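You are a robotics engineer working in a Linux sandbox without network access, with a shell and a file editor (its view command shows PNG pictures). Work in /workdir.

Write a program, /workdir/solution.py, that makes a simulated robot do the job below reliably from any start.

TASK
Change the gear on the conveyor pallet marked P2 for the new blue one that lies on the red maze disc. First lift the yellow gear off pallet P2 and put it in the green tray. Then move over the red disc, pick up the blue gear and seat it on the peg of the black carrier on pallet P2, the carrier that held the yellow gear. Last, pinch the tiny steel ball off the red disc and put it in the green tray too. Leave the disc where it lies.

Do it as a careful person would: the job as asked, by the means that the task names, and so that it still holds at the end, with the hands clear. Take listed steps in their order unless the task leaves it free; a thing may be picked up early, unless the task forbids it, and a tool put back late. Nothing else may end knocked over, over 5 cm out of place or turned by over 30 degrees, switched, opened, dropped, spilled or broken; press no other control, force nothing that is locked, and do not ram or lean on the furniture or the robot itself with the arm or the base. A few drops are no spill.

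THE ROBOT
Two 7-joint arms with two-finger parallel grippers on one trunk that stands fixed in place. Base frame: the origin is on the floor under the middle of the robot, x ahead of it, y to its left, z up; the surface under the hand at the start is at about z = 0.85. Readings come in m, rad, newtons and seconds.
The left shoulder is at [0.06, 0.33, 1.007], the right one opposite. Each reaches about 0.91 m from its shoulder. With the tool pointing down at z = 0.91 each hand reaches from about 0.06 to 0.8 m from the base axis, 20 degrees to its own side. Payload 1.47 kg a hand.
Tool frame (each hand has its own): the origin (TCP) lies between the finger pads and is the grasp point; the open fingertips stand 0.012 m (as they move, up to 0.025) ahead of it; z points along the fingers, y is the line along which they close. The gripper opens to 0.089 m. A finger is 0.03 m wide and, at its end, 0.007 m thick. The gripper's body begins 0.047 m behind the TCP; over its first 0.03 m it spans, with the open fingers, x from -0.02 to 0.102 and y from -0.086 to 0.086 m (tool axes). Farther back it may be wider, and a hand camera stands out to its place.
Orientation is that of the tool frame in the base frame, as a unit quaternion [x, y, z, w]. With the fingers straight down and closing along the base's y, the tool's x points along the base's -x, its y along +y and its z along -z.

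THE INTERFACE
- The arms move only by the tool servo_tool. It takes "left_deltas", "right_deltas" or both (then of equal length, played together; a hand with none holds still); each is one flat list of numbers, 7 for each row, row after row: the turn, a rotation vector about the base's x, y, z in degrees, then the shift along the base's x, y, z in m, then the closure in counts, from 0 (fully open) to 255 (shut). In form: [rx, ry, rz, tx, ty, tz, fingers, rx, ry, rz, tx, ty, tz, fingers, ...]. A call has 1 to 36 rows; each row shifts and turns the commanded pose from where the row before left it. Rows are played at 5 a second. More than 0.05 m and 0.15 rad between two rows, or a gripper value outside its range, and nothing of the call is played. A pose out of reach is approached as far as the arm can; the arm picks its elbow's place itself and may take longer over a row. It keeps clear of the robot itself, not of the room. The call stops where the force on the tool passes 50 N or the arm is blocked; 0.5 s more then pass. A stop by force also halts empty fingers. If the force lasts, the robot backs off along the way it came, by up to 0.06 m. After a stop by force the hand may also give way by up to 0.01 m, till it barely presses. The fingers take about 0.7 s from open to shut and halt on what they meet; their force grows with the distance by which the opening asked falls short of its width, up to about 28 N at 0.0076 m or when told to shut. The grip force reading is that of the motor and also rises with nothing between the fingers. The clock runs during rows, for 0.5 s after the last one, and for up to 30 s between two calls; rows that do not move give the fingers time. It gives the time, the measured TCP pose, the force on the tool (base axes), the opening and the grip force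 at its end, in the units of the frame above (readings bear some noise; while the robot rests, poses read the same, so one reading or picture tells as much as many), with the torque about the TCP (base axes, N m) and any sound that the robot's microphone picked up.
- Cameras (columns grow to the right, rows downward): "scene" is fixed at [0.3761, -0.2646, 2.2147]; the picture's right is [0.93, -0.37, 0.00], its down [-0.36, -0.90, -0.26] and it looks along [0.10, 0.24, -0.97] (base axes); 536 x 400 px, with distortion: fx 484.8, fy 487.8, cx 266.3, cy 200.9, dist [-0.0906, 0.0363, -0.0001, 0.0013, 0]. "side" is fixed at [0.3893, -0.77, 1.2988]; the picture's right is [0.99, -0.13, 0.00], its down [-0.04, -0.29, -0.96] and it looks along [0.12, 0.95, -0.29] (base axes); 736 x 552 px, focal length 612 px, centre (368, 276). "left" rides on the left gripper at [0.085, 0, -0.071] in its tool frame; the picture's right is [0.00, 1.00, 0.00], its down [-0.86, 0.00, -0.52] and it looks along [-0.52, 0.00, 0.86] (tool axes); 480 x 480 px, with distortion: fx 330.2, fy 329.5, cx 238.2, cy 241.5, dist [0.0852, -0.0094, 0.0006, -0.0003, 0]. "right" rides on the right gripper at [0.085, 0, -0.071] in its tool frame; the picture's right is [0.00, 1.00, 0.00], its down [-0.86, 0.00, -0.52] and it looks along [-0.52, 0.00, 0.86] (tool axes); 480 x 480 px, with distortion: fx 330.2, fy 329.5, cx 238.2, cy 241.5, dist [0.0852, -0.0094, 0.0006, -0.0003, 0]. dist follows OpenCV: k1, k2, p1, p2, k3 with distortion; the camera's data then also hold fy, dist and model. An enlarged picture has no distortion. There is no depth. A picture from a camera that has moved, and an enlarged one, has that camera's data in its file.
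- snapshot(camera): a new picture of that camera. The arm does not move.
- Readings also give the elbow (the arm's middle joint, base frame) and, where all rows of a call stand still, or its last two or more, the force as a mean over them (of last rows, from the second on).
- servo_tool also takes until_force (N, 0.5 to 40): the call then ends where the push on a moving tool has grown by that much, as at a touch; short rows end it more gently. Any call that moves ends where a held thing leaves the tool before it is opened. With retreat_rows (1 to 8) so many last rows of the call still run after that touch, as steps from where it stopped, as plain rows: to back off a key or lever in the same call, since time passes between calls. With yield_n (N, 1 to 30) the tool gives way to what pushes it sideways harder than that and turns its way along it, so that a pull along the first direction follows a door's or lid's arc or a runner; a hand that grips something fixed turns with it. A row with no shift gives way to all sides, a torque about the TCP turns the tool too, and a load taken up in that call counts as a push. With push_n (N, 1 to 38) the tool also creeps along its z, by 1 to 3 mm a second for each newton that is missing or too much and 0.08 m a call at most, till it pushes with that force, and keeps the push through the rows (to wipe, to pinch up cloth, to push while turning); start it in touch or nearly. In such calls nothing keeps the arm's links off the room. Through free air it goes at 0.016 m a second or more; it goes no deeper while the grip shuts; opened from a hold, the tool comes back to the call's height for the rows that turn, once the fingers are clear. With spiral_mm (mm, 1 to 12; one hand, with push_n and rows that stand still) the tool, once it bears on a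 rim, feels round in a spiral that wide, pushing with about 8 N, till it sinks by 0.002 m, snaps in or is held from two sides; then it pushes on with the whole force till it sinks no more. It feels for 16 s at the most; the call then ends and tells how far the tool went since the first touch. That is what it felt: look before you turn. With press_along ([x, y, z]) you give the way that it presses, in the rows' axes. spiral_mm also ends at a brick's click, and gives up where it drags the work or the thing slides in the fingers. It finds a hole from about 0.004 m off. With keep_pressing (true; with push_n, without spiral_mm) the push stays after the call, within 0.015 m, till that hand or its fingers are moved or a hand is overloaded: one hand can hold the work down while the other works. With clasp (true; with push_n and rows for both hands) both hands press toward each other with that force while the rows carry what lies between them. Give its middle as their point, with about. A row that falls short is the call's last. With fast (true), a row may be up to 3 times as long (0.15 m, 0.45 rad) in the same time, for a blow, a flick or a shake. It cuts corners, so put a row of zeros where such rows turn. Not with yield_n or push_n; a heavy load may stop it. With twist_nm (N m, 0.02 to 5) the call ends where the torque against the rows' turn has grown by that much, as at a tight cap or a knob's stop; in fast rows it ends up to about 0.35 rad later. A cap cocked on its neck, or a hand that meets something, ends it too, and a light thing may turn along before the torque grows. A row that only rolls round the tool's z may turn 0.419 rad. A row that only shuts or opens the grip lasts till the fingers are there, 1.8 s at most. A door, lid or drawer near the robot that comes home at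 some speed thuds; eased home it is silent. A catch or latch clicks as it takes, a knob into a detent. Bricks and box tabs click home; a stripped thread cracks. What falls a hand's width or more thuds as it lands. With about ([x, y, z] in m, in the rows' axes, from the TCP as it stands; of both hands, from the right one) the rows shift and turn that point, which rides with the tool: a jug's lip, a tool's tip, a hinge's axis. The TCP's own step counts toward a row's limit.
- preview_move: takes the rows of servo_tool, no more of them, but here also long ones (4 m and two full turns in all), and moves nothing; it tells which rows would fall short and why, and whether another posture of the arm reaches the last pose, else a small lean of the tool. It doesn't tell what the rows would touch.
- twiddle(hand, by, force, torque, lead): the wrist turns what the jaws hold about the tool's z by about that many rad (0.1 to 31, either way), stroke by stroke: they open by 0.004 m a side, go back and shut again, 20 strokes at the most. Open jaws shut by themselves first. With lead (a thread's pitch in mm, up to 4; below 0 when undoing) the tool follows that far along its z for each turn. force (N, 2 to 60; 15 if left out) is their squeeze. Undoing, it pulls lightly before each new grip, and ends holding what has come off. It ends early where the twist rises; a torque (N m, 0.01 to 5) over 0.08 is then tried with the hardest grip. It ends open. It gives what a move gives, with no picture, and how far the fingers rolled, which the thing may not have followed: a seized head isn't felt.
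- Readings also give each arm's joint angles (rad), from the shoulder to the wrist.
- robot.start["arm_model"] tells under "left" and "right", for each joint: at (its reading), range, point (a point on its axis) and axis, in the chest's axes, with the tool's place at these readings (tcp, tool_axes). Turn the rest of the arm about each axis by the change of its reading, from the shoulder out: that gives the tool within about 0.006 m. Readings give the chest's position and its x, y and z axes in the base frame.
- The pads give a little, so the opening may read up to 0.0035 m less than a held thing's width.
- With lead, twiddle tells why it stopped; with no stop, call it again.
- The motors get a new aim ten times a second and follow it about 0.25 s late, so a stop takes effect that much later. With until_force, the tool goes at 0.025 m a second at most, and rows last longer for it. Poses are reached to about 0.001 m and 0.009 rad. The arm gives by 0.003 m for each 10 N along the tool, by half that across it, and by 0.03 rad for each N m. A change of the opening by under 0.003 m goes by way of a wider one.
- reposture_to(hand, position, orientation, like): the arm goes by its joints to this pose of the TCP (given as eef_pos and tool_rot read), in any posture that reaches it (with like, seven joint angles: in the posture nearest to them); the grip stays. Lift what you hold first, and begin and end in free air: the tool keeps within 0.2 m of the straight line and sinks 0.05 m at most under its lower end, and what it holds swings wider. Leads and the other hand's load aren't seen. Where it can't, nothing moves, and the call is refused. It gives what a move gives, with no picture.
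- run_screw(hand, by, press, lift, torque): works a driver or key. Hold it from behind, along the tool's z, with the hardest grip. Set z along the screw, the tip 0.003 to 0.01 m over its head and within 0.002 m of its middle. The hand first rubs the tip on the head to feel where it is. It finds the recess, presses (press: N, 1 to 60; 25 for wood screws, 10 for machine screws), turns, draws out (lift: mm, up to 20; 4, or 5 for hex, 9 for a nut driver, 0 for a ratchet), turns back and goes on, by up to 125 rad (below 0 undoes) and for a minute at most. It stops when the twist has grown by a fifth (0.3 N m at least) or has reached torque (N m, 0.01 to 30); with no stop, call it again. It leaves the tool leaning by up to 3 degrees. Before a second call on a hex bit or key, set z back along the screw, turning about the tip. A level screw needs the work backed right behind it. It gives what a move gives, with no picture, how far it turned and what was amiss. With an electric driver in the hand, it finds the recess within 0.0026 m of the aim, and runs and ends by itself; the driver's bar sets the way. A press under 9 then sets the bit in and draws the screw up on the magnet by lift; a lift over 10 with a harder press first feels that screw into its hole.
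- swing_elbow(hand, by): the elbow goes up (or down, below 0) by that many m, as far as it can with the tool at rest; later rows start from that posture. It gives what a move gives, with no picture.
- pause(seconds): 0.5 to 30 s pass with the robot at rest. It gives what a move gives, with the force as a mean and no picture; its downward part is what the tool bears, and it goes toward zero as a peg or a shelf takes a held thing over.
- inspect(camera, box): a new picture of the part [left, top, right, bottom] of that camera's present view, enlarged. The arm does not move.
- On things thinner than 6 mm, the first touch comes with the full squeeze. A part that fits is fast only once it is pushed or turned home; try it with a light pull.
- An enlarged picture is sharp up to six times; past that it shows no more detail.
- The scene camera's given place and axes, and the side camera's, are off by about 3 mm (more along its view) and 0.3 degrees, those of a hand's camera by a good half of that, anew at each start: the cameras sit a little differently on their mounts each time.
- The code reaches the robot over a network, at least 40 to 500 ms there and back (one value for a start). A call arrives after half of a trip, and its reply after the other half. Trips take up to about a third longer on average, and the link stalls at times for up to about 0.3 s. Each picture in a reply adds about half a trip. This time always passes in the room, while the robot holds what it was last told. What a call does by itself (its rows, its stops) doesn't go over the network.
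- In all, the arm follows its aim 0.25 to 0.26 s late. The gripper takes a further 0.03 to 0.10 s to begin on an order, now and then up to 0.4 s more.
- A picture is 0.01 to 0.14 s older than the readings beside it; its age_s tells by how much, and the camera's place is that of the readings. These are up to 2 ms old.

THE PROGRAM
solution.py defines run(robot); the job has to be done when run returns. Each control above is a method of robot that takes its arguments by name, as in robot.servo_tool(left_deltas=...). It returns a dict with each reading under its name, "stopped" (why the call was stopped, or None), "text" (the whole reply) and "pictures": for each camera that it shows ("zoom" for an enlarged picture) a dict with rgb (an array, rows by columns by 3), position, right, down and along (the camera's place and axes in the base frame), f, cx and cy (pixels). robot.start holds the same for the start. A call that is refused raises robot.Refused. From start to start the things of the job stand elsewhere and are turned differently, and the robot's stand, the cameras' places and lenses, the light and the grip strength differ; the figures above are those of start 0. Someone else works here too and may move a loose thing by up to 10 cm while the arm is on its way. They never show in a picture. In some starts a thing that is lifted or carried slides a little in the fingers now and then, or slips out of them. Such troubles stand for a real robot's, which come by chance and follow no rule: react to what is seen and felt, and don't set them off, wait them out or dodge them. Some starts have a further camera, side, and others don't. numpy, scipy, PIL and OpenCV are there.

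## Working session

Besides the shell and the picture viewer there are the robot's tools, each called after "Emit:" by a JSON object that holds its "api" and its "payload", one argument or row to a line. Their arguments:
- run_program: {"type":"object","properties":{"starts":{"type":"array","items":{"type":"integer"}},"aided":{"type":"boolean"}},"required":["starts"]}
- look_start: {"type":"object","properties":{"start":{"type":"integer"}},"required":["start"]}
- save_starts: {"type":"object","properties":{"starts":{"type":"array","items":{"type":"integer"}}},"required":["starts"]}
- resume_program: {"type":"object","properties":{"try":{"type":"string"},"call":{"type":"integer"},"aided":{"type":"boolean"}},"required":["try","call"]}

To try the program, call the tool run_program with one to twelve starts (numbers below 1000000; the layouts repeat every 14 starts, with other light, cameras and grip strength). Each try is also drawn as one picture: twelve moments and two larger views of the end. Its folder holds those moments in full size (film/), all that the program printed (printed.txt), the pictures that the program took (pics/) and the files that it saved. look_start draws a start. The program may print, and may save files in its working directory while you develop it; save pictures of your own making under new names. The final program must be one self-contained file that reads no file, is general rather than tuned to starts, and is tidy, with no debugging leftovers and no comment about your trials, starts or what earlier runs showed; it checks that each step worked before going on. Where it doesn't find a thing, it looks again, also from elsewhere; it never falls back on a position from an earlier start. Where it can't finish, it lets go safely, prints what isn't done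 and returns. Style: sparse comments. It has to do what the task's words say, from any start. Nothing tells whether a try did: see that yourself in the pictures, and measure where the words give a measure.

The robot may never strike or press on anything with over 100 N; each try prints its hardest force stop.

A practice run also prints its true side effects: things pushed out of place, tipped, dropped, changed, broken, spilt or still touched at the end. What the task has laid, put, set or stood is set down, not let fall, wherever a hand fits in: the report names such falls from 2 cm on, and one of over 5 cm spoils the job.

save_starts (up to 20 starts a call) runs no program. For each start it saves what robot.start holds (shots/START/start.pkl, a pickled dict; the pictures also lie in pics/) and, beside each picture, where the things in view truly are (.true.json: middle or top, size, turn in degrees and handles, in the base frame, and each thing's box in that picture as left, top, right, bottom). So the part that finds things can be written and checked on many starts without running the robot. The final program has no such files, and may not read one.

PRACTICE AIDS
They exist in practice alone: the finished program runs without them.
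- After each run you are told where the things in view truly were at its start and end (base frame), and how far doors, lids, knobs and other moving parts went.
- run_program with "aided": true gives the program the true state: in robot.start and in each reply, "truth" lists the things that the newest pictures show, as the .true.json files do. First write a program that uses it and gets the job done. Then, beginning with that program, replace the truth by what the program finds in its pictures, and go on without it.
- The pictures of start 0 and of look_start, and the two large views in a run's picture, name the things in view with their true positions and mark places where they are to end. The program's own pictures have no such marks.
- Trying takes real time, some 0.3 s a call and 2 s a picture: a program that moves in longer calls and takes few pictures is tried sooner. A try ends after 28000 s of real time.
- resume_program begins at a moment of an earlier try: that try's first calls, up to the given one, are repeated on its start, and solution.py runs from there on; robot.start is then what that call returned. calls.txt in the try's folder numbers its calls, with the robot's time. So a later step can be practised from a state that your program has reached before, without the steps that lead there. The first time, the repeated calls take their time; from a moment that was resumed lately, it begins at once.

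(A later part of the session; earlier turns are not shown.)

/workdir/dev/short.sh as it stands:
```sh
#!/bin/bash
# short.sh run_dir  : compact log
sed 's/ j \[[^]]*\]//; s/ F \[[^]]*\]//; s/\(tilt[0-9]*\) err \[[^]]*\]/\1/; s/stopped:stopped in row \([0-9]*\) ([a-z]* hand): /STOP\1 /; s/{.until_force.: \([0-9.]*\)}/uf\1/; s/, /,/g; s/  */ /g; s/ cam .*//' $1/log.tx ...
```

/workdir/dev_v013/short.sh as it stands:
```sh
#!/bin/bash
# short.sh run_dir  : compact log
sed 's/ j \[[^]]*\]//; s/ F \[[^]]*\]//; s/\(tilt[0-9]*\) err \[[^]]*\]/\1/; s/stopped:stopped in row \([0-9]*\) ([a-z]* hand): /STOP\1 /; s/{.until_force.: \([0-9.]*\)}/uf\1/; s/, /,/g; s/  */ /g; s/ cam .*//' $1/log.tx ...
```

Emit:
{"api": "run_program", "payload": {
  "starts": [40,41,43,44,47],
  "aided": true
}}

```text
start 40: the program ran to its end; ended at 261 s after 135 calls; force stops 0; side effects: gear yellow was dropped, not set down; picture: runs/019_start40/film.png
truly, at the start (base frame, m): 9-tooth gear middle [0.683, -0.144, 1.026], turned -73.0 degrees; good tray top [0.395, 0.304, 0.854], turned -10.0 degrees; 12-tooth gear middle [0.41, -0.06, 0.892], turned -90.0 degrees; carrier top [0.682, -0.143, 1.008], turned -90.0 degrees; steel ball middle [0.475, -0.086, 0.878], turned -161.0 degrees; mode switch middle [0.378, -0.612, 0.924], turned to 0.0 degrees (shut 0.0, open 90.0); start button middle [0.302, -0.607, 0.918], slid to -0.0 (shut 0.0, open 0.004); loading stop switch middle [0.378, -0.678, 0.924], turned to 0.0 degrees (shut 0.0, open 90.0); stop button middle [0.302, -0.663, 0.918], slid to -0.0 (shut 0.0, open 0.004); inspection stop switch middle [0.378, -0.744, 0.924], turned to 0.0 degrees (shut 0.0, open 90.0); jog button middle [0.302, -0.719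, 0.918], slid to -0.0 (shut 0.0, open 0.004); check button middle [0.302, -0.775, 0.918], slid to -0.0 (shut 0.0, open 0.004); ring light switch middle [0.378, -0.81, 0.924], turned to 0.0 degrees (shut 0.0, open 90.0); passed-parts tray middle [0.395, 0.304, 0.885], turned -10.0 degrees; speed dial middle [0.462, -0.832, 0.924], turned to 90.0 degrees (shut 0.0, open 180.0); reset button middle [0.302, -0.831, 0.918], slid to -0.0 (shut 0.0, open 0.004)
truly, at the end (base frame, m): 9-tooth gear middle [0.406, 0.311, 0.872], turned -90.0 degrees; good tray top [0.395, 0.305, 0.854], turned -10.0 degrees; 12-tooth gear middle [0.684, -0.142, 1.026], turned -91.0 degrees; carrier top [0.683, -0.143, 1.008], turned -90.0 degrees; steel ball middle [0.341, 0.316, 0.858], turned -121.0 degrees; start button middle [0.302, -0.607, 0.918], slid to -0.0 (shut 0.0, open 0.004); stop button middle [0.302, -0.663, 0.918], slid to -0.0 (shut 0.0, open 0.004); mode switch middle [0.378, -0.612, 0.924], turned to 0.0 degrees (shut 0.0, open 90.0); jog button middle [0.302, -0.719, 0.918], slid to -0.0 (shut 0.0, open 0.004); loading stop switch middle [0.378, -0.678, 0.924], turned to 0.0 degrees (shut 0.0, open 90.0); check button middle [0.302, -0.775, 0.918], slid to -0.0 (shut 0.0, open 0.004); inspection stop switch middle [0.378, -0.744, 0.924], turned to 0.0 degrees (shut 0.0, open 90.0); reset button middle [0.302, -0.831, 0.918], slid to -0.0 (shut 0.0, open 0.004); ring light switch middle [0.378, -0.81, 0.924], turned to 0.0 degrees (shut 0.0, open 90.0); 10-tooth gear middle [0.31, 0.8, 0.868], turned 90.0 degrees; emergency stop middle [0.325, -0.915, 0.946], slid to 0.0 (shut 0.0, open 0.009)
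truly, parts that move: mode switch turns from 0 (shut) to 90 (open) degrees: 0 at the start, 0 to 0 on the way, 0 at the end; start button slides from 0 (shut) to 4 (open) mm: -0 at the start, -0 to -0 on the way, -0 at the end; loading stop switch turns from 0 (shut) to 90 (open) degrees: 0 at the start, 0 to 0 on the way, 0 at the end; stop button slides from 0 (shut) to 4 (open) mm: -0 at the start, -0 to -0 on the way, -0 at the end; inspection stop switch turns from 0 (shut) to 90 (open) degrees: 0 at the start, 0 to 0 on the way, 0 at the end; jog button slides from 0 (shut) to 4 (open) mm: -0 at the start, -0 to -0 on the way, -0 at the end; check button slides from 0 (shut) to 4 (open) mm: -0 at the start, -0 to -0 on the way, -0 at the end; ring light switch turns from 0 (shut) to 90 (open) degrees: 0 at the start, 0 to 0 on the way, 0 at the end
Setback: the yellow gear slipped out of the right hand
Setback: the yellow gear slipped out of the right hand
end 260.2 pictures 39

start 41: the program ran to its end; ended at 203 s after 93 calls; force stops 0; side effects: none; picture: runs/019_start41/film.png
truly, at the start (base frame, m): 9-tooth gear middle [0.683, -0.144, 1.026], turned -73.0 degrees; good tray top [0.414, 0.268, 0.854], turned -78.0 degrees; 12-tooth gear middle [0.41, -0.06, 0.892], turned -90.0 degrees; carrier top [0.682, -0.143, 1.008], turned -90.0 degrees; steel ball middle [0.339, -0.036, 0.878], turned 39.0 degrees; mode switch middle [0.378, -0.612, 0.924], turned to 0.0 degrees (shut 0.0, open 90.0); loading stop switch middle [0.378, -0.678, 0.924], turned to 0.0 degrees (shut 0.0, open 90.0); inspection stop switch middle [0.378, -0.744, 0.924], turned to 0.0 degrees (shut 0.0, open 90.0); stop button middle [0.302, -0.663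, 0.918], slid to -0.0 (shut 0.0, open 0.004); start button middle [0.302, -0.607, 0.918], slid to -0.0 (shut 0.0, open 0.004); speed dial middle [0.462, -0.832, 0.924], turned to 90.0 degrees (shut 0.0, open 180.0); ring light switch middle [0.378, -0.81, 0.924], turned to 0.0 degrees (shut 0.0, open 90.0); passed-parts tray middle [0.414, 0.268, 0.885], turned -78.0 degrees; emergency stop middle [0.325, -0.915, 0.946], slid to 0.0 (shut 0.0, open 0.009); conveyor pallet middle [0.683, 0.217, 0.995], turned -90.0 degrees; maze disc middle [0.39, -0.06, 0.862], turned -90.0 degrees
truly, at the end (base frame, m): 9-tooth gear middle [0.418, 0.278, 0.872], turned -80.0 degrees; good tray top [0.414, 0.268, 0.854], turned -78.0 degrees; 12-tooth gear middle [0.685, -0.14, 1.026], turned -100.0 degrees; carrier top [0.684, -0.141, 1.008], turned -90.0 degrees; steel ball middle [0.424, 0.213, 0.858], turned 9.0 degrees; start button middle [0.302, -0.607, 0.918], slid to -0.0 (shut 0.0, open 0.004); stop button middle [0.302, -0.663, 0.918], slid to -0.0 (shut 0.0, open 0.004); mode switch middle [0.378, -0.612, 0.924], turned to 0.0 degrees (shut 0.0, open 90.0); loading stop switch middle [0.378, -0.678, 0.924], turned to 0.0 degrees (shut 0.0, open 90.0); inspection stop switch middle [0.378, -0.744, 0.924], turned to 0.0 degrees (shut 0.0, open 90.0); ring light switch middle [0.378, -0.81, 0.924], turned to 0.0 degrees (shut 0.0, open 90.0); 10-tooth gear middle [0.31, 0.8, 0.868], turned 90.0 degrees; emergency stop middle [0.325, -0.915, 0.946], slid to 0.0 (shut 0.0, open 0.009)
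truly, parts that move: mode switch turns from 0 (shut) to 90 (open) degrees: 0 at the start, 0 to 0 on the way, 0 at the end; loading stop switch turns from 0 (shut) to 90 (open) degrees: 0 at the start, 0 to 0 on the way, 0 at the end; inspection stop switch turns from 0 (shut) to 90 (open) degrees: 0 at the start, 0 to 0 on the way, 0 at the end; stop button slides from 0 (shut) to 4 (open) mm: -0 at the start, -0 to -0 on the way, -0 at the end; start button slides from 0 (shut) to 4 (open) mm: -0 at the start, -0 to -0 on the way, -0 at the end; speed dial turns from 0 (shut) to 180 (open) degrees: 90 at the start, 90 to 90 on the way, 90 at the end; ring light switch turns from 0 (shut) to 90 (open) degrees: 0 at the start, 0 to 0 on the way, 0 at the end; emergency stop slides from 0 (shut) to 9 (open) mm: 0 at the start, 0 to 0 on the way, 0 at the end
end 201.7 pictures 31

start 43: the program ran to its end; ended at 249 s after 127 calls; force stops 0; side effects: none; picture: runs/019_start43/film.png
truly, at the start (base frame, m): 9-tooth gear middle [0.733, -0.194, 1.026], turned -73.0 degrees; good tray top [0.536, 0.146, 0.854], turned 18.0 degrees; 12-tooth gear middle [0.46, -0.11, 0.892], turned -90.0 degrees; carrier top [0.732, -0.193, 1.008], turned -90.0 degrees; steel ball middle [0.38, -0.087, 0.878], turned 42.0 degrees; maze disc middle [0.44, -0.11, 0.862], turned -90.0 degrees; passed-parts tray middle [0.536, 0.146, 0.885], turned 18.0 degrees; gear carrier middle [0.732, -0.193, 1.015], turned -90.0 degrees; conveyor pallet middle [0.732, -0.193, 0.995], turned -90.0 degrees
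truly, at the end (base frame, m): 9-tooth gear middle [0.542, 0.155, 0.872], turned -50.0 degrees; good tray top [0.536, 0.146, 0.854], turned 18.0 degrees; 12-tooth gear middle [0.733, -0.192, 1.026], turned -100.0 degrees; carrier top [0.734, -0.192, 1.008], turned -90.0 degrees; steel ball middle [0.482, 0.128, 0.858], turned 113.0 degrees; start button middle [0.352, -0.657, 0.918], slid to -0.0 (shut 0.0, open 0.004); stop button middle [0.352, -0.713, 0.918], slid to -0.0 (shut 0.0, open 0.004); mode switch middle [0.428, -0.662, 0.924], turned to 0.0 degrees (shut 0.0, open 90.0); jog button middle [0.352, -0.769, 0.918], slid to -0.0 (shut 0.0, open 0.004); loading stop switch middle [0.428, -0.728, 0.924], turned to 0.0 degrees (shut 0.0, open 90.0); check button middle [0.352, -0.825, 0.918], slid to -0.0 (shut 0.0, open 0.004); 10-tooth gear middle [0.36, 0.75, 0.868], turned 90.0 degrees; inspection stop switch middle [0.428, -0.794, 0.924], turned to 0.0 degrees (shut 0.0, open 90.0); reset button middle [0.352, -0.881, 0.918], slid to -0.0 (shut 0.0, open 0.004)
truly, parts that move: start button slides from 0 (shut) to 4 (open) mm: -0 at the start, -0 to -0 on the way, -0 at the end; stop button slides from 0 (shut) to 4 (open) mm: -0 at the start, -0 to -0 on the way, -0 at the end; mode switch turns from 0 (shut) to 90 (open) degrees: 0 at the start, 0 to 0 on the way, 0 at the end; jog button slides from 0 (shut) to 4 (open) mm: -0 at the start, -0 to -0 on the way, -0 at the end; loading stop switch turns from 0 (shut) to 90 (open) degrees: 0 at the start, 0 to 0 on the way, 0 at the end; check button slides from 0 (shut) to 4 (open) mm: -0 at the start, -0 to -0 on the way, -0 at the end; inspection stop switch turns from 0 (shut) to 90 (open) degrees: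 0 at the start, 0 to 0 on the way, 0 at the end; reset button slides from 0 (shut) to 4 (open) mm: -0 at the start, -0 to -0 on the way, -0 at the end
misplaced pallet
Setback: misplaced
misplaced pallet
Setback: misplaced
end 249.0 pictures 41

start 44: the program ran to its end; ended at 221 s after 125 calls; force stops 0; side effects: none; picture: runs/019_start44/film.png
truly, at the start (base frame, m): 9-tooth gear middle [0.733, -0.144, 1.026], turned -73.0 degrees; good tray top [0.486, 0.235, 0.854], turned -30.0 degrees; 12-tooth gear middle [0.46, -0.06, 0.892], turned -90.0 degrees; carrier top [0.732, -0.143, 1.008], turned -90.0 degrees; steel ball middle [0.447, -0.115, 0.878], turned -112.0 degrees; maze disc middle [0.44, -0.06, 0.862], turned -90.0 degrees; passed-parts tray middle [0.486, 0.235, 0.885], turned -30.0 degrees; gear carrier middle [0.732, -0.143, 1.015], turned -90.0 degrees; inspection stop finger middle [0.707, -0.23, 0.983], slid to -0.0 (shut 0.0, open 0.042); conveyor pallet middle [0.732, -0.143, 0.995], turned -90.0 degrees; loading stop finger middle [0.707, 0.13, 0.983], slid to -0.0 (shut 0.0, open 0.042); conveyor pallet middle [0.733, 0.217, 0.995], turned -90.0 degrees
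truly, at the end (base frame, m): 9-tooth gear middle [0.5, 0.24, 0.872], turned -71.0 degrees; good tray top [0.486, 0.236, 0.854], turned -30.0 degrees; 12-tooth gear middle [0.732, -0.144, 1.026], turned -100.0 degrees; carrier top [0.732, -0.143, 1.008], turned -90.0 degrees; steel ball middle [0.431, 0.268, 0.858], turned -92.0 degrees; start button middle [0.352, -0.607, 0.918], slid to -0.0 (shut 0.0, open 0.004); 10-tooth gear middle [0.36, 0.8, 0.868], turned 90.0 degrees
truly, parts that move: inspection stop finger slides from 0 (shut) to 42 (open) mm: -0 at the start, -0 to -0 on the way, -0 at the end; loading stop finger slides from 0 (shut) to 42 (open) mm: -0 at the start, -0 to -0 on the way, -0 at the end; right bend wheel turns from 0 (shut) to 360 (open) degrees: 0 at the start, 0 to 0 on the way, 0 at the end; start button slides from 0 (shut) to 4 (open) mm: -0 at the start, -0 to -0 on the way, -0 at the end
misplaced disc
Setback: misplaced
Setback: the blue gear slipped out of the right hand
end 220.3 pictures 41

start 47: the program ran to its end; ended at 248 s after 107 calls; force stops 0; side effects: none; picture: runs/019_start47/film.png
truly, at the start (base frame, m): 9-tooth gear middle [0.683, -0.194, 1.026], turned -73.0 degrees; good tray top [0.346, 0.171, 0.854], turned -84.0 degrees; 12-tooth gear middle [0.41, -0.11, 0.892], turned -90.0 degrees; carrier top [0.682, -0.193, 1.008], turned -90.0 degrees; steel ball middle [0.336, -0.149, 0.878], turned -110.0 degrees; passed-parts tray middle [0.346, 0.171, 0.885], turned -84.0 degrees; loading stop finger middle [0.657, 0.08, 0.983], slid to -0.0 (shut 0.0, open 0.042); maze disc middle [0.39, -0.11, 0.862], turned -90.0 degrees; conveyor pallet middle [0.683, 0.167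, 0.995], turned -90.0 degrees; gear carrier middle [0.682, -0.193, 1.015], turned -90.0 degrees; inspection stop finger middle [0.657, -0.28, 0.983], slid to -0.0 (shut 0.0, open 0.042); conveyor pallet middle [0.682, -0.193, 0.995], turned -90.0 degrees
truly, at the end (base frame, m): 9-tooth gear middle [0.361, 0.179, 0.872], turned -90.0 degrees; good tray top [0.347, 0.171, 0.854], turned -84.0 degrees; 12-tooth gear middle [0.682, -0.193, 1.026], turned -71.0 degrees; carrier top [0.682, -0.193, 1.008], turned -90.0 degrees; steel ball middle [0.358, 0.116, 0.858], turned -50.0 degrees; start button middle [0.302, -0.657, 0.918], slid to -0.0 (shut 0.0, open 0.004); mode switch middle [0.378, -0.662, 0.924], turned to 0.0 degrees (shut 0.0, open 90.0); loading stop switch middle [0.378, -0.728, 0.924], turned to 0.0 degrees (shut 0.0, open 90.0); 10-tooth gear middle [0.31, 0.75, 0.868], turned 90.0 degrees; inspection stop switch middle [0.378, -0.794, 0.924], turned to 0.0 degrees (shut 0.0, open 90.0); 14-tooth gear middle [0.425, 0.755, 0.868], turned 85.0 degrees
truly, parts that move: loading stop finger slides from 0 (shut) to 42 (open) mm: -0 at the start, -0 to -0 on the way, -0 at the end; inspection stop finger slides from 0 (shut) to 42 (open) mm: -0 at the start, -0 to -0 on the way, -0 at the end; start button slides from 0 (shut) to 4 (open) mm: -0 at the start, -0 to -0 on the way, -0 at the end; stop button slides from 0 (shut) to 4 (open) mm: -0 at the start, -0 to -0 on the way, -0 at the end; mode switch turns from 0 (shut) to 90 (open) degrees: 0 at the start, 0 to 0 on the way, 0 at the end; jog button slides from 0 (shut) to 4 (open) mm: -0 at the start, -0 to -0 on the way, -0 at the end; loading stop switch turns from 0 (shut) to 90 (open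) degrees: 0 at the start, 0 to 0 on the way, 0 at the end; inspection stop switch turns from 0 (shut) to 90 (open) degrees: 0 at the start, 0 to 0 on the way, 0 at the end
misplaced disc
Setback: misplaced
end 247.4 pictures 36
```

```bash
cd /workdir && dev/short.sh runs/019_start40 | sed -n '10,112p'; grep -h CANNOT runs/019*/log.txt
```

```text
 see yellow gear True [0.683,-0.143,1.027] err [-0.3,1.0,0.5] yaw 127 lean 0.0 sup 0.78 0.7s
 #8 t22.9 l 2r [0.6341,-0.1032,1.1356] az-38 tilt36 w 0.0886 
 see yellow gear True [0.682,-0.143,1.027] err [-0.6,0.7,1.2] yaw 127 lean 0.0 sup 0.74 1.0s
PLAN yellow gear ('right',22,None) 1.4s
 #10 t33.1 l 34r [0.1998,0.5817,1.2124] az60 tilt0 w 0.0886 
 #11 t39.0 r 25r [0.681,-0.1444,1.0915] az37 tilt21 w 0.0888 
 see yellow gear True [0.683,-0.142,1.027] err [0.4,1.9,1.2] yaw 127 lean 0.0 sup 0.92 0.2s
 #13 t40.7 r 3r [0.6837,-0.1437,1.0842] az37 tilt22 w 0.0888 uf6
 #14 t42.2 r 4r [0.6834,-0.1404,1.0713] az37 tilt22 w 0.0888 uf6
 see yellow gear True [0.683,-0.142,1.027] err [0.2,1.8,0.7] yaw 127 lean 0.0 sup 0.90 0.2s
 #16 t43.5 r 1r [0.6833,-0.1427,1.0713] az37 tilt22 w 0.0888 
 #17 t46.2 r 10r [0.6845,-0.1427,1.034] az37 tilt22 w 0.0888 uf6
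 #18 t47.8 r 1r [0.6846,-0.1428,1.0342] az37 tilt22 w 0.0826 
 truth 9-tooth gear [0.683,-0.144,1.055] tilt 0
 #19 t49.8 r 7r [0.684,-0.1424,1.0622] az37 tilt22 w 0.0826 uf20
 load [0.683,-0.143,1.055] err [0.3,1.0,-0.2] hold [-3.6,0.1,6.5] tilt 22.2
CANNOT MISPLACE flip
 truth 9-tooth gear [0.558,-0.144,0.868] tilt 0
 #21 t53.3 r 32r [0.4949,-0.1643,1.0767] az37 tilt22 w 0.0002 STOP11 the held thing left the tool heard:thud
TROUBLE the yellow gear slipped out of the right hand
 #22 t54.6 r 1r [0.4952,-0.164,1.0799] az37 tilt22 w 0.0163 
 #23 t56.1 r 4r [0.4502,-0.1811,0.9848] az21 tilt28 w 0.0163 
 #24 t57.6 r 1r [0.4504,-0.1812,0.985] az21 tilt28 w 0.0889 
 see yellow gear True [0.559,-0.143,0.869] err [1.0,1.0,1.2] yaw 56 lean 0.0 sup 0.80 0.5s
 #26 t62.7 r 18r [0.2026,-0.5799,1.2079] az-60 tilt0 w 0.0889 
 #27 t64.2 l 1r [0.2001,0.5816,1.2123] az60 tilt0 w 0.0001 
 #28 t72.2 l 36r [0.5576,-0.1406,0.9881] az-45 tilt34 w 0.0001 
 #29 t73.4 l 2r [0.5586,-0.1421,0.9517] az-45 tilt34 w 0.0001 
 #30 t75.1 l 5r [0.5556,-0.1397,0.9361] az-45 tilt34 w 0.0001 uf6
 #31 t76.6 l 4r [0.5573,-0.1404,0.9213] az-45 tilt34 w 0.0001 uf6
 #32 t79.4 l 12r [0.557,-0.1417,0.9078] az-45 tilt34 w 0.0001 uf3 STOP11 the force on the tool changed
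 truth 9-tooth gear [0.519,-0.184,0.868] tilt 0
 #33 t83.2 l 16r [0.5149,-0.1832,0.9081] az-45 tilt34 w 0.0001 uf12
 #34 t85.3 l 7r [0.5141,-0.1835,0.9383] az-45 tilt34 w 0.0001 uf20
DREW
 #35 t87.2 l 6r [0.5248,-0.108,0.9866] az-43 tilt28 w 0.0001 
 #36 t88.7 l 1r [0.5247,-0.1083,0.9864] az-44 tilt28 w 0.0888 
 see yellow gear True [0.519,-0.184,0.868] err [0.7,-0.0,0.4] yaw 51 lean 0.0 sup 0.92 0.6s
PLAN yellow gear ('right',22,None) 1.4s
 #38 t98.8 l 35r [0.202,0.5749,1.2063] az60 tilt0 w 0.0888 
 #39 t104.1 r 23r [0.5183,-0.1843,0.9314] az41 tilt22 w 0.0889 
 see yellow gear True [0.519,-0.183,0.869] err [1.3,1.0,0.9] yaw 51 lean 0.0 sup 0.89 0.3s
 #41 t105.8 r 2r [0.5188,-0.183,0.9262] az41 tilt22 w 0.0889 uf6
 #42 t107.3 r 4r [0.5199,-0.1822,0.9143] az41 tilt22 w 0.0889 uf6
 see yellow gear True [0.519,-0.183,0.869] err [1.1,0.6,1.1] yaw 51 lean 0.0 sup 0.88 0.2s
 #44 t108.7 r 1r [0.5199,-0.1835,0.913] az41 tilt22 w 0.0889 
 #45 t111.3 r 10r [0.5181,-0.1851,0.8742] az41 tilt22 w 0.0889 uf6
 #46 t112.9 r 1r [0.5182,-0.1849,0.8746] az41 tilt22 w 0.0826 
 truth 9-tooth gear [0.519,-0.185,0.888] tilt 0
 #47 t115.1 r 7r [0.5184,-0.1851,0.905] az41 tilt22 w 0.0826 uf20
 load [0.52,-0.184,0.889] err [1.4,0.9,0.8] hold [-4.0,0.6,15.8] tilt 21.8
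 truth 9-tooth gear [0.513,-0.199,0.868] tilt 0
 #49 t118.3 r 25r [0.5065,-0.1266,1.0555] az44 tilt22 w 0.0 STOP10 the held thing left the tool
TROUBLE the yellow gear slipped out of the right hand
 #50 t119.3 r 1r [0.5073,-0.1297,1.0562] az44 tilt22 w 0.0163 
 #51 t120.9 r 4r [0.4634,-0.1446,0.984] az24 tilt28 w 0.0163 
 #52 t122.4 r 1r [0.4636,-0.1445,0.9842] az24 tilt28 w 0.0886 
 see yellow gear True [0.514,-0.198,0.869] err [0.8,1.4,1.4] yaw 173 lean 0.0 sup 0.77 0.5s
PLAN yellow gear ('right',22,None) 1.3s
 #54 t126.7 r 8r [0.5123,-0.1997,0.9356] az43 tilt22 w 0.0886 
 see yellow gear True [0.513,-0.198,0.868] err [0.4,1.5,0.5] yaw -147 lean 0.0 sup 0.89 0.3s
 #56 t128.6 r 3r [0.515,-0.1965,0.9246] az43 tilt22 w 0.0886 uf6
 #57 t130.0 r 4r [0.5151,-0.1981,0.9128] az42 tilt22 w 0.0886 uf6
 see yellow gear True [0.513,-0.197,0.869] err [0.4,1.9,0.6] yaw -147 lean 0.0 sup 0.86 0.3s
 #59 t131.5 r 1r [0.5137,-0.197,0.9128] az42 tilt22 w 0.0886 
 #60 t134.1 r 10r [0.5144,-0.1976,0.8732] az43 tilt22 w 0.0886 uf6
 #61 t135.7 r 1r [0.5146,-0.1978,0.8738] az43 tilt22 w 0.0827 
 truth 9-tooth gear [0.512,-0.198,0.899] tilt 0
 #62 t137.8 r 7r [0.5133,-0.1966,0.9043] az43 tilt22 w 0.0827 uf20
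 load [0.513,-0.197,0.899] err [0.8,0.6,-0.2] hold [-2.8,0.2,4.8] tilt 21.7
 truth 9-tooth gear [0.406,0.314,0.966] tilt 0
 #64 t144.1 r 25r [0.4063,0.3159,0.9719] az60 tilt22 w 0.0827 
 load [0.407,0.315,0.967] err [0.6,1.5,0.3] hold [-1.9,0.5,4.1] tilt 21.9
 see green tray True [0.396,0.305,0.885] err [1.3,0.8,0.0] yaw 170 lean 0.0 sup 0.48 0.6s
 truth 9-tooth gear [0.406,0.312,0.901] tilt 0
 #66 t149.5 r 17r [0.4064,0.3143,0.9063] az60 tilt22 w 0.0827 uf6
 truth 9-tooth gear [0.407,0.31,0.887] tilt 0
 #67 t151.0 r 4r [0.4068,0.3116,0.8922] az61 tilt22 w 0.0827 uf6
 truth 9-tooth gear [0.406,0.311,0.872] tilt 0
 #68 t153.6 r 13r [0.4064,0.3129,0.878] az61 tilt22 w 0.0827 uf3.5 STOP10 the force on the tool change
 #69 t154.7 r 1r [0.4065,0.3128,0.8779] az61 tilt22 w 0.0888 
 #70 t156.9 r 8r [0.4058,0.3123,0.9154] az61 tilt22 w 0.0888 uf20
 #71 t158.7 r 5r [0.3832,0.2718,0.9902] az62 tilt28 w 0.0888 
 see yellow gear True [0.407,0.312,0.873] err [0.9,1.4,0.7] yaw -130 lean 0.0 sup 0.98 0.3s
 #73 t162.5 r 12r [0.351,-0.0922,1.0915] az39 tilt28 w 0.0888 
 see red disc True [0.39,-0.058,0.862] err [0.0,1.9,0.0] yaw -59 lean 0.0 sup 0.89 0.0s
 #75 t164.3 r 4r [0.3798,-0.0801,0.9944] az39 tilt28 w 0.0888 
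 see blue gear True [0.411,-0.059,0.894] err [1.0,0.7,1.7] yaw 90 lean 0.0 sup 0.92 0.2s
PLAN blue gear ('right',22,None) 0.1s
 #77 t166.1 r 3r [0.4118,-0.062,0.9622] az45 tilt22 w 0.0888 
 see blue gear True [0.411,-0.059,0.893] err [1.3,1.1,1.3] yaw 120 lean 0.0 sup 0.83 0.2s
 #79 t167.9 r 3r [0.4119,-0.0573,0.953] az45 tilt22 w 0.0888 uf6
 #80 t169.1 r 3r [0.4124,-0.0582,0.9427] az45 tilt22 w 0.0888 uf6
 see blue gear True [0.411,-0.059,0.893] err [1.1,1.1,1.4] yaw 30 lean 0.0 sup 0.78 0.5s
 #82 t171.0 r 1r [0.4124,-0.0583,0.9429] az45 tilt22 w 0.0828 
 #83 t171.8 r 1r [0.4113,-0.0584,0.9421] az45 tilt22 w 0.0828 
 #84 t174.5 r 10r [0.4109,-0.0612,0.9033] az45 tilt22 w 0.0828 uf6
 #85 t176.1 r 1r [0.4109,-0.0613,0.9034] az45 tilt22 w 0.0668 
 truth 12-tooth gear [0.412,-0.06,0.922] tilt 0
 #86 t178.1 r 7r [0.4115,-0.06,0.9329] az45 tilt22 w 0.0668 uf20
 load [0.413,-0.059,0.922] err [0.6,1.2,1.2] hold [-2.5,-0.2,10.5] tilt 21.9
CANNOT MISPLACE flip
 truth 12-tooth gear [0.652,-0.177,1.076] tilt 0
CANNOT MISPLACE flip
CANNOT MISPLACE flip
CANNOT MISPLACE flip
CANNOT MISPLACE flip
CANNOT MISPLACE flip
CANNOT MISPLACE flip
```

```bash
cd /workdir && ls runs/019_start40 | grep -v pkl; for d in runs/0*; do if grep -q "slipped" $d/printed.txt 2>/dev/null; then echo "== $d"; grep -E "FORCED|MISPLACED|left the tool|slipped|thud" $d/log.txt | sed 's/ j \[[^]]*\]//; s/ F \[[^]]*\]//' | cut -c1-200; fi; done | head -120
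```

```text
calls.txt
film
film.png
log.txt
pics
printed.txt
solution.py
== runs/011_start4
   #14 t40.7 r 32r [0.4455, 0.2573, 1.0166] az60 tilt29 err [-1.4, 0.8, 96.4] w 0.0001  stopped:stopped in row 29 (right hand): the held thing left the tool heard:thud
TROUBLE the yellow gear slipped out of the right hand
== runs/012_start17
   #16 t43.1 r 29r [0.5282, 0.2489, 0.92] az50 tilt38 err [0.5, -0.9, -1.0] w 0.0  stopped:stopped in row 29 (right hand): the held thing left the tool heard:thud
TROUBLE the yellow gear slipped out of the right hand
TROUBLE the yellow gear slipped out of the left hand
   #66 t141.3 r 17r [0.5207, -0.0158, 1.042] az72 tilt38 err [-165.6, 143.1, -44.1] w 0.0  stopped:stopped in row 7 (right hand): the held thing left the tool;
TROUBLE the blue gear slipped out of the right hand
== runs/012_start18
   #16 t44.6 r 31r [0.4372, 0.2385, 0.9174] az60 tilt30 err [-0.4, 0.5, -2.1] w 0.0  stopped:stopped in row 31 (right hand): the held thing left the tool heard:thud
TROUBLE the yellow gear slipped out of the right hand
   #31 t78.7 l 15r [0.4482, 0.3491, 1.0319] az-20 tilt12 err [10.1, -112.7, -96.5] w 0.0001  stopped:stopped in row 10 (left hand): the held thing left the tool;
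TROUBLE the yellow gear slipped out of the left hand
== runs/012_start20
   #17 t40.0 r 28r [0.6331, 0.0497, 1.0816] az45 tilt30 err [109.5, -76.7, 160.9] w 0.0002  stopped:stopped in row 14 (right hand): the held thing left the tool
TROUBLE the yellow gear slipped out of the right hand
== runs/012_start21
   #36 t78.2 l 18r [0.5252, 0.1622, 0.9258] az-10 tilt12 err [172.1, -175.3, -202.2] w 0.0  stopped:stopped in row 3 (left hand): the held thing left the tool; 
TROUBLE the yellow gear slipped out of the left hand
== runs/012_start4
   #35 t80.6 l 13r [0.4559, 0.3883, 1.071] az15 tilt12 err [5.6, -45.7, -57.0] w 0.0  stopped:stopped in row 11 (left hand): the held thing left the tool;
TROUBLE the yellow gear slipped out of the left hand
== runs/013_start18
   #20 t59.4 r 30r [0.607, 0.1091, 1.0802] az45 tilt30 err [132.2, -129.1, 160.2] w 0.0002  stopped:stopped in row 15 (right hand): the held thing left the tool heard:thud
TROUBLE the yellow gear slipped out of the right hand
== runs/013_start20
   #112 t212.0 r 17r [0.6622, -0.2274, 1.0882] az23 tilt30 err [-34.9, -25.9, -12.6] w 0.0  stopped:stopped in row 16 (right hand): the held thing left the tool heard:thud
TROUBLE the blue gear slipped out of the right hand
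== runs/014_start25
   #19 t51.3 r 30r [0.6771, 0.0239, 1.0739] az45 tilt22 err [197.4, -253.5, 101.3] w 0.0001  stopped:stopped in row 11 (right hand): the held thing left the tool
TROUBLE the yellow gear slipped out of the right hand
== runs/014_start26
FORCED DROP row 18 [0.6203, -0.2054, 1.1134]
   #53 t121.6 r 8r [0.6199, -0.2061, 1.153] az45 tilt22 err [264.4, -170.5, 179.0] w 0.0001  heard:thud, thud, thud
TROUBLE the blue gear slipped out of the right hand
== runs/014_start27
   #19 t51.1 r 29r [0.6504, -0.0234, 1.0785] az35 tilt23 err [228.4, -301.3, 107.7] w 0.0001  stopped:stopped in row 9 (right hand): the held thing left the tool;
TROUBLE the yellow gear slipped out of the right hand
FORCED DROP row 21 [0.4142, 0.2599, 1.0115]
TROUBLE the yellow gear slipped out of the right hand
== runs/014_start28
FORCED DROP row 12 [0.6169, -0.1695, 1.0862]
TROUBLE the blue gear slipped out of the right hand
== runs/014_start30
FORCED DROP row 12 [0.6125, 0.1146, 1.0741]
   #20 t59.7 r 8r [0.6129, 0.1156, 1.1143] az39 tilt22 err [-120.7, 258.3, 10.6] w 0.0001  heard:thud, thud
TROUBLE the yellow gear slipped out of the right hand
== runs/014_start31
FORCED DROP row 5 [0.7834, -0.0924, 1.0864]
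TROUBLE the blue gear slipped out of the right hand
== runs/014_start32
FORCED DROP row 4 [0.6977, -0.0508, 1.0786]
TROUBLE the yellow gear slipped out of the right hand
FORCED DROP row 8 [0.6922, 0.0935, 1.0908]
TROUBLE the yellow gear slipped out of the left hand
== runs/015_start28
MISPLACED corner [0.562 0.174 0.945]
   #56 t140.3 l 10r [0.5186, 0.1847, 0.9743] az-72 tilt13 err [-0.3, 0.6, -0.8] w 0.0001  stopped:stopped in row 10 (left hand): the held thing left the tool;
TROUBLE the yellow gear slipped out of the left hand
TROUBLE the yellow gear slipped out of the left hand
MISPLACED conv [ 0.611 -0.211  0.95 ]
MISPLACED edge [ 0.476 -0.311  0.887]
== runs/017_start37
FORCED DROP row 7 [0.2342, 0.015, 0.9723]
TROUBLE the steel ball slipped out of the left hand
== runs/017_start39
FORCED DROP row 4 [0.3878, 0.0794, 0.9636]
TROUBLE the steel ball slipped out of the left hand
== runs/017_start42
FORCED DROP row 10 [0.4433, 0.1667, 0.9748]
TROUBLE the steel ball slipped out of the left hand
== runs/018_start37
FORCED DROP row 8 [0.2283, 0.0295, 1.0231]
TROUBLE the steel ball slipped out of the left hand
== runs/018_start39
FORCED DROP row 4 [0.387, 0.08, 0.964]
TROUBLE the steel ball slipped out of the left hand
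== runs/019_start40
   #21 t53.3 r 32r [0.4949, -0.1643, 1.0767] az37 tilt22 err [88.7, -478.4, 99.8] w 0.0002  stopped:stopped in row 11 (right hand): the held thing left the tool heard:thud
TROUBLE the yellow gear slipped out of the right hand
   #49 t118.3 r 25r [0.5065, -0.1266, 1.0555] az44 tilt22 err [102.6, -427.7, 69.8] w 0.0  stopped:stopped in row 10 (right hand): the held thing left the tool
TROUBLE the yellow gear slipped out of the right hand
== runs/019_start44
MISPLACED disc [ 0.432 -0.168  0.902]
   #63 t120.5 r 20r [0.5444, -0.1723, 0.9537] az33 tilt30 err [-151.4, -2.2, -135.5] w 0.0  stopped:stopped in row 11 (right hand): the held thing left the tool
TROUBLE the blue gear slipped out of the right hand
```

```bash
cd /workdir && dev/short.sh runs/019_start40 | sed -n '112,175p' | grep -v CANNOT; cat runs/019_start40/printed.txt; sed -n '18,24p;46,52p' runs/019_start40/calls.txt | cut -c1-200
```

```text
 truth 12-tooth gear [0.652,-0.177,1.076] tilt 0
 #88 t182.7 r 16r [0.652,-0.1771,1.0873] az45 tilt22 w 0.0668 
 load [0.653,-0.176,1.077] err [1.2,1.3,1.0] hold [-2.1,-0.2,10.3] tilt 21.9
 see carrier True [0.684,-0.141,1.006] err [1.5,1.9,0.0] yaw -90 lean 0.0 sup 0.61 0.6s
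 truth 12-tooth gear [0.68,-0.143,1.077] tilt 0
 #90 t185.3 r 3r [0.68,-0.1435,1.088] az45 tilt22 w 0.0668 
 load [0.681,-0.143,1.078] err [1.1,0.4,0.8] hold [-2.5,0.1,10.0] tilt 22.0
 truth 12-tooth gear [0.682,-0.14,1.061] tilt 0
 #92 t187.4 r 4r [0.6819,-0.1405,1.0728] az45 tilt22 w 0.0668 uf6
 truth 12-tooth gear [0.683,-0.142,1.05] tilt 0
 #93 t188.7 r 3r [0.6825,-0.1424,1.0617] az45 tilt22 w 0.0668 uf6
 truth 12-tooth gear [0.684,-0.142,1.027] tilt 0
 #94 t191.8 r 12r [0.6836,-0.1419,1.0379] az44 tilt22 w 0.0668 uf6 STOP12 the force on the tool change
 #95 t192.8 r 1r [0.6837,-0.1419,1.0379] az44 tilt22 w 0.0825 
 #96 t195.1 r 8r [0.6827,-0.1411,1.0743] az44 tilt22 w 0.0825 uf20
 #97 t197.2 r 7r [0.6427,-0.1541,1.1312] az17 tilt28 w 0.0825 
 #98 t198.3 r 1r [0.6428,-0.1541,1.1309] az17 tilt28 w 0.0888 
 see blue gear True [0.685,-0.141,1.027] err [0.6,0.8,0.8] yaw 59 lean 0.0 sup 0.91 0.2s
 #100 t201.5 r 10r [0.3504,-0.0893,1.0873] az40 tilt28 w 0.0888 
 see red disc True [0.39,-0.057,0.862] err [0.3,2.6,0.0] yaw -59 lean 0.0 sup 0.89 0.0s
 #102 t203.2 r 3r [0.3581,-0.0851,1.0131] az39 tilt27 w 0.0888 
 #105 t207.1 r 11r [0.3945,-0.0589,1.0187] az-30 tilt8 w 0.0888 
 #108 t211.2 r 11r [0.4001,-0.049,1.0179] az40 tilt4 w 0.0888 
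 scan [0.476,-0.086,0.878] err [1.0,-0.2,0.0] sup 0.77 2.6s
PLAN steel ball ('left',0,None) 0.3s
 #111 t218.0 r 22r [0.2013,-0.5796,1.2068] az-60 tilt0 w 0.0888 
 #112 t219.4 l 1r [0.202,0.575,1.2061] az60 tilt0 w 0.022 
 #113 t227.0 l 33r [0.4763,-0.0864,0.9349] az-50 tilt0 w 0.022 
 ball True [0.475,-0.086,0.878] err [0.0,-0.4,0.0] sup 0.85 0.1s
 #116 t228.9 l 3r [0.4751,-0.0851,0.9249] az-50 tilt0 w 0.022 uf6
 #117 t230.3 l 4r [0.4759,-0.0853,0.9126] az-50 tilt0 w 0.022 uf6
 #118 t231.2 l 1r [0.4744,-0.0876,0.913] az-50 tilt0 w 0.022 
 #119 t232.1 l 1r [0.4753,-0.0865,0.9121] az-50 tilt0 w 0.022 
 #120 t234.6 l 12r [0.4761,-0.0866,0.8993] az-50 tilt0 w 0.022 uf3 STOP9 the force on the tool changed 
 #121 t235.7 l 1r [0.4751,-0.0864,0.8993] az-50 tilt0 w 0.008 
 truth steel ball [0.475,-0.086,0.893] tilt 1
 #122 t237.1 l 4r [0.4749,-0.0863,0.9146] az-50 tilt0 w 0.008 uf20
 truth steel ball [0.341,0.314,0.96] tilt 1
 #123 t242.1 l 20r [0.3411,0.3135,0.978] az-10 tilt0 w 0.008 
 see green tray True [0.396,0.304,0.885] err [1.3,-0.1,0.0] yaw 170 lean 0.0 sup 0.54 0.4s
 truth steel ball [0.34,0.313,0.886] tilt 1
 #125 t247.5 l 19r [0.3401,0.3132,0.9038] az-10 tilt0 w 0.008 uf6
 truth steel ball [0.341,0.313,0.878] tilt 1
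 #126 t248.7 l 3r [0.3413,0.3132,0.895] az-10 tilt0 w 0.008 uf6
 truth steel ball [0.34,0.315,0.861] tilt 1
 #127 t251.1 l 13r [0.3404,0.3154,0.8788] az-10 tilt0 w 0.008 uf3.5 STOP9 the force on the tool changed 
 #128 t252.2 l 1r [0.3407,0.3152,0.8791] az-10 tilt0 w 0.0222 
 #129 t253.3 l 2r [0.3399,0.3145,0.8874] az-10 tilt0 w 0.0222 uf20
 #130 t255.2 l 6r [0.3274,0.314,0.9811] az-3 tilt12 w 0.0222 
 #131 t256.6 l 1r [0.3276,0.314,0.9812] az-3 tilt12 w 0.0888 
 ball True [0.341,0.316,0.858] err [0.3,-0.1,0.0] sup 1.08 0.2s
 #134 t260.2 l 11r [0.1977,0.5825,1.2073] az60 tilt0 w 0.0888 
 see yellow gear True [0.408,0.31,0.879] err [1.7,-1.3,6.5] yaw 110 lean 0.0 sup 0.80 1.1s
 see blue gear True [0.685,-0.14,1.027] err [0.6,1.9,0.5] yaw 149 lean 0.0 sup 0.73 0.4s
Setback: the yellow gear slipped out of the right hand
Setback: the yellow gear slipped out of the right hand
end 260.2 pictures 39
18 47.8 s servo_tool
19 49.8 s servo_tool
20 50.0 s snapshot
21 53.3 s servo_tool
22 54.6 s servo_tool
23 56.1 s servo_tool
24 57.6 s servo_tool
46 112.9 s servo_tool
47 115.1 s servo_tool
48 115.3 s snapshot
49 118.3 s servo_tool
50 119.3 s servo_tool
51 120.9 s servo_tool
52 122.4 s servo_tool
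```

View /workdir/runs/019_start40/film.png

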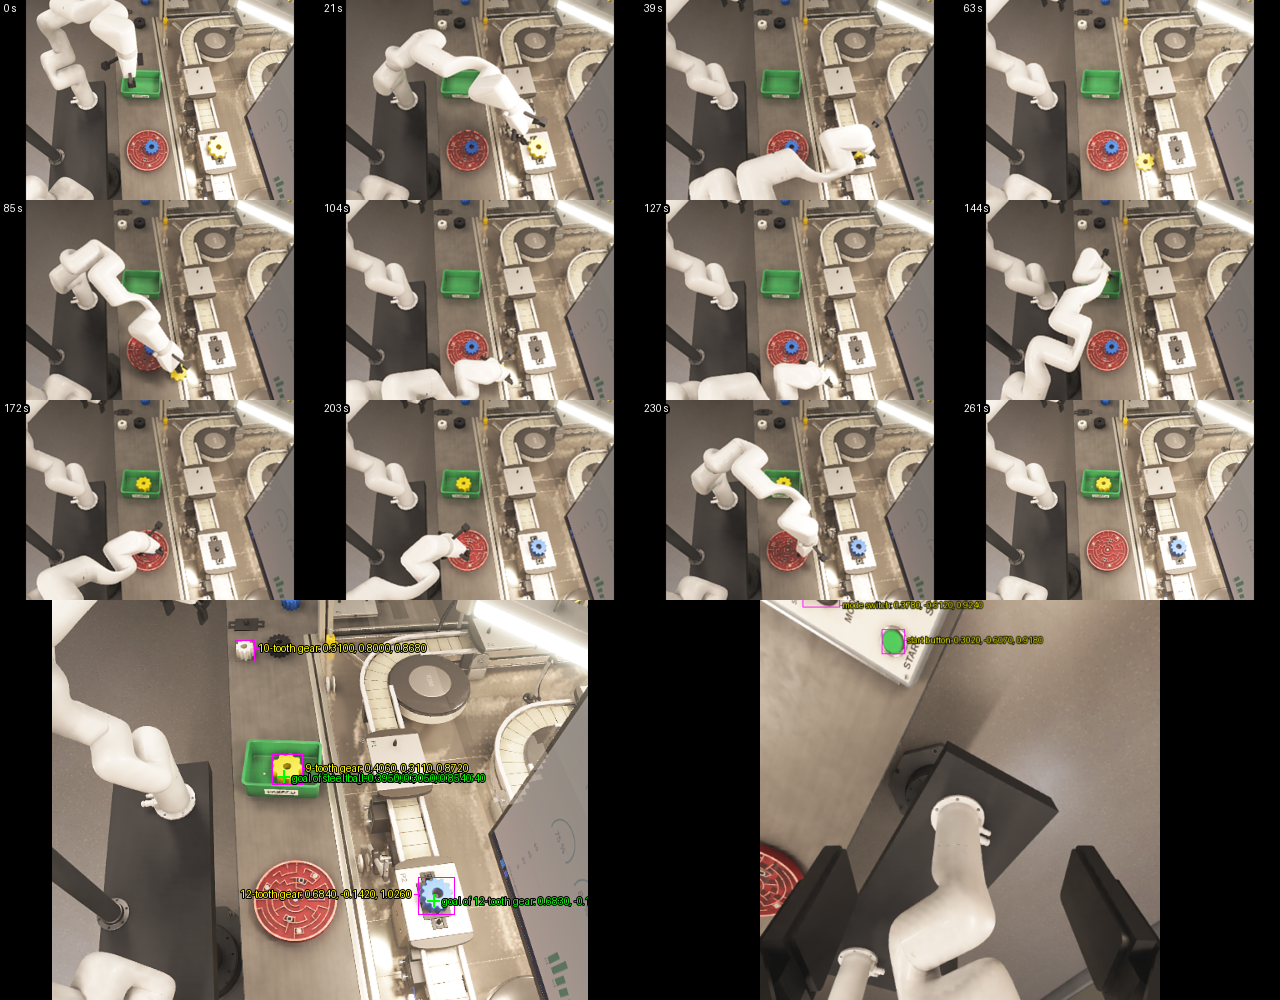

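```bash
cd /workdir && printf 'def run(robot):\n    pass\n' > solution.py; for d in 013_start20 014_start25 012_start21 012_start4 013_start18 012_start20 012_start17 011_start4; do echo "$d $(tail -1 runs/$d/calls.txt) | $(tail -2 runs/$d/printed.txt | tr '\n' ' ' | cut -c1-150)"; done
```

```text
013_start20 174 316.6 s snapshot | Setback: the blue gear slipped out of the right hand end 316.5 pictures 50 
014_start25 44 120.7 s servo_tool | Not done: put the yellow gear in the tray; seat the blue gear on the peg; put the steel ball in the tray; check the result with the hands clear end 12
012_start21 117 226.7 s snapshot | Setback: the yellow gear slipped out of the left hand end 226.5 pictures 35 
012_start4 136 332.2 s servo_tool | Not done: put the yellow gear in the tray; seat the blue gear on the peg; put the steel ball in the tray; check the result with the hands clear end 33
013_start18 153 347.7 s snapshot | Setback: the right hand has no way in end 346.0 pictures 45 
012_start20 90 187.9 s servo_tool | Not done: put the yellow gear in the tray; seat the blue gear on the peg; put the steel ball in the tray; check the result with the hands clear end 18
012_start17 125 236.4 s snapshot | Setback: the blue gear slipped out of the right hand end 236.3 pictures 36 
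011_start4 15 41.8 s servo_tool |  end 41.8 pictures 4 
```

Emit:
{"api": "resume_program", "payload": {
  "try": "013_start20",
  "call": 174
}}

```text
start 20: the program ran to its end; ended at 316 s after 0 calls; force stops 0; side effects: none; picture: runs/020_start20/film.png
truly, at the start (base frame, m): 9-tooth gear middle [0.783, -0.143, 1.026], turned -73.0 degrees; good tray top [0.539, 0.287, 0.854], turned 86.0 degrees; 12-tooth gear middle [0.51, -0.06, 0.892], turned -90.0 degrees; carrier top [0.782, -0.143, 1.008], turned -90.0 degrees; steel ball middle [0.576, -0.074, 0.878], turned 25.0 degrees; passed-parts tray middle [0.539, 0.287, 0.885], turned 86.0 degrees; maze disc middle [0.49, -0.06, 0.862], turned -90.0 degrees
truly, at the end (base frame, m): 9-tooth gear middle [0.526, 0.287, 0.872], turned 16.0 degrees; good tray top [0.541, 0.287, 0.854], turned 86.0 degrees; 12-tooth gear middle [0.614, -0.263, 0.868], turned -127.0 degrees; carrier top [0.782, -0.143, 1.008], turned -90.0 degrees; steel ball middle [0.542, 0.344, 0.858], turned -112.0 degrees; start button middle [0.402, -0.607, 0.918], slid to -0.0 (shut 0.0, open 0.004); stop button middle [0.402, -0.663, 0.918], slid to -0.0 (shut 0.0, open 0.004); jog button middle [0.402, -0.719, 0.918], slid to -0.0 (shut 0.0, open 0.004); mode switch middle [0.478, -0.612, 0.924], turned to 0.0 degrees (shut 0.0, open 90.0); loading stop switch middle [0.478, -0.678, 0.924], turned to 0.0 degrees (shut 0.0, open 90.0); check button middle [0.402, -0.775, 0.918], slid to -0.0 (shut 0.0, open 0.004); inspection stop switch middle [0.478, -0.744, 0.924], turned to 0.0 degrees (shut 0.0, open 90.0); reset button middle [0.402, -0.831, 0.918], slid to -0.0 (shut 0.0, open 0.004)
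truly, parts that move: start button slides from 0 (shut) to 4 (open) mm: -0 at the start, -0 to -0 on the way, -0 at the end; stop button slides from 0 (shut) to 4 (open) mm: -0 at the start, -0 to -0 on the way, -0 at the end; jog button slides from 0 (shut) to 4 (open) mm: -0 at the start, -0 to -0 on the way, -0 at the end; mode switch turns from 0 (shut) to 90 (open) degrees: 0 at the start, 0 to 0 on the way, 0 at the end; check button slides from 0 (shut) to 4 (open) mm: -0 at the start, -0 to -0 on the way, -0 at the end; loading stop switch turns from 0 (shut) to 90 (open) degrees: 0 at the start, 0 to 0 on the way, 0 at the end; inspection stop switch turns from 0 (shut) to 90 (open) degrees: 0 at the start, 0 to 0 on the way, 0 at the end; reset button slides from 0 (shut) to 4 (open) mm: -0 at the start, -0 to -0 on the way, -0 at the end
```

Emit:
{"api": "resume_program", "payload": {
  "try": "013_start18",
  "call": 153
}}

```text
start 18: the program ran to its end; ended at 341 s after 0 calls; force stops 0; side effects: gear yellow on the floor; gear yellow was dropped, not set down; picture: runs/021_start18/film.png
truly, at the start (base frame, m): 9-tooth gear middle [0.733, -0.144, 1.026], turned -73.0 degrees; good tray top [0.507, 0.442, 0.854], turned 83.0 degrees; 12-tooth gear middle [0.46, -0.06, 0.892], turned -90.0 degrees; carrier top [0.732, -0.143, 1.008], turned -90.0 degrees; steel ball middle [0.382, -0.022, 0.878], turned 20.0 degrees; mode switch middle [0.428, -0.612, 0.924], turned to 0.0 degrees (shut 0.0, open 90.0); start button middle [0.352, -0.607, 0.918], slid to -0.0 (shut 0.0, open 0.004); loading stop switch middle [0.428, -0.678, 0.924], turned to 0.0 degrees (shut 0.0, open 90.0); stop button middle [0.352, -0.663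, 0.918], slid to -0.0 (shut 0.0, open 0.004); jog button middle [0.352, -0.719, 0.918], slid to -0.0 (shut 0.0, open 0.004); inspection stop switch middle [0.428, -0.744, 0.924], turned to 0.0 degrees (shut 0.0, open 90.0); passed-parts tray middle [0.507, 0.442, 0.885], turned 83.0 degrees
truly, at the end (base frame, m): 9-tooth gear middle [0.345, 0.399, 0.018], turned -66.0 degrees; good tray top [0.514, 0.453, 0.854], turned 83.0 degrees; 12-tooth gear middle [0.73, -0.143, 1.026], turned -123.0 degrees; carrier top [0.732, -0.143, 1.008], turned -90.0 degrees; steel ball middle [0.519, 0.502, 0.858], turned 149.0 degrees; start button middle [0.352, -0.607, 0.918], slid to -0.0 (shut 0.0, open 0.004); mode switch middle [0.428, -0.612, 0.924], turned to 0.0 degrees (shut 0.0, open 90.0); 10-tooth gear middle [0.36, 0.8, 0.868], turned 90.0 degrees
truly, parts that move: mode switch turns from 0 (shut) to 90 (open) degrees: 0 at the start, 0 to 0 on the way, 0 at the end; start button slides from 0 (shut) to 4 (open) mm: -0 at the start, -0 to -0 on the way, -0 at the end; loading stop switch turns from 0 (shut) to 90 (open) degrees: 0 at the start, 0 to 0 on the way, 0 at the end; stop button slides from 0 (shut) to 4 (open) mm: -0 at the start, -0 to -0 on the way, -0 at the end; jog button slides from 0 (shut) to 4 (open) mm: -0 at the start, -0 to -0 on the way, -0 at the end; inspection stop switch turns from 0 (shut) to 90 (open) degrees: 0 at the start, 0 to 0 on the way, 0 at the end; loading stop finger slides from 0 (shut) to 42 (open) mm: -0 at the start, -0 to -0 on the way, -0 at the end; inspection stop finger slides from 0 (shut) to 42 (open) mm: -0 at the start, -0 to -0 on the way, -0 at the end
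```

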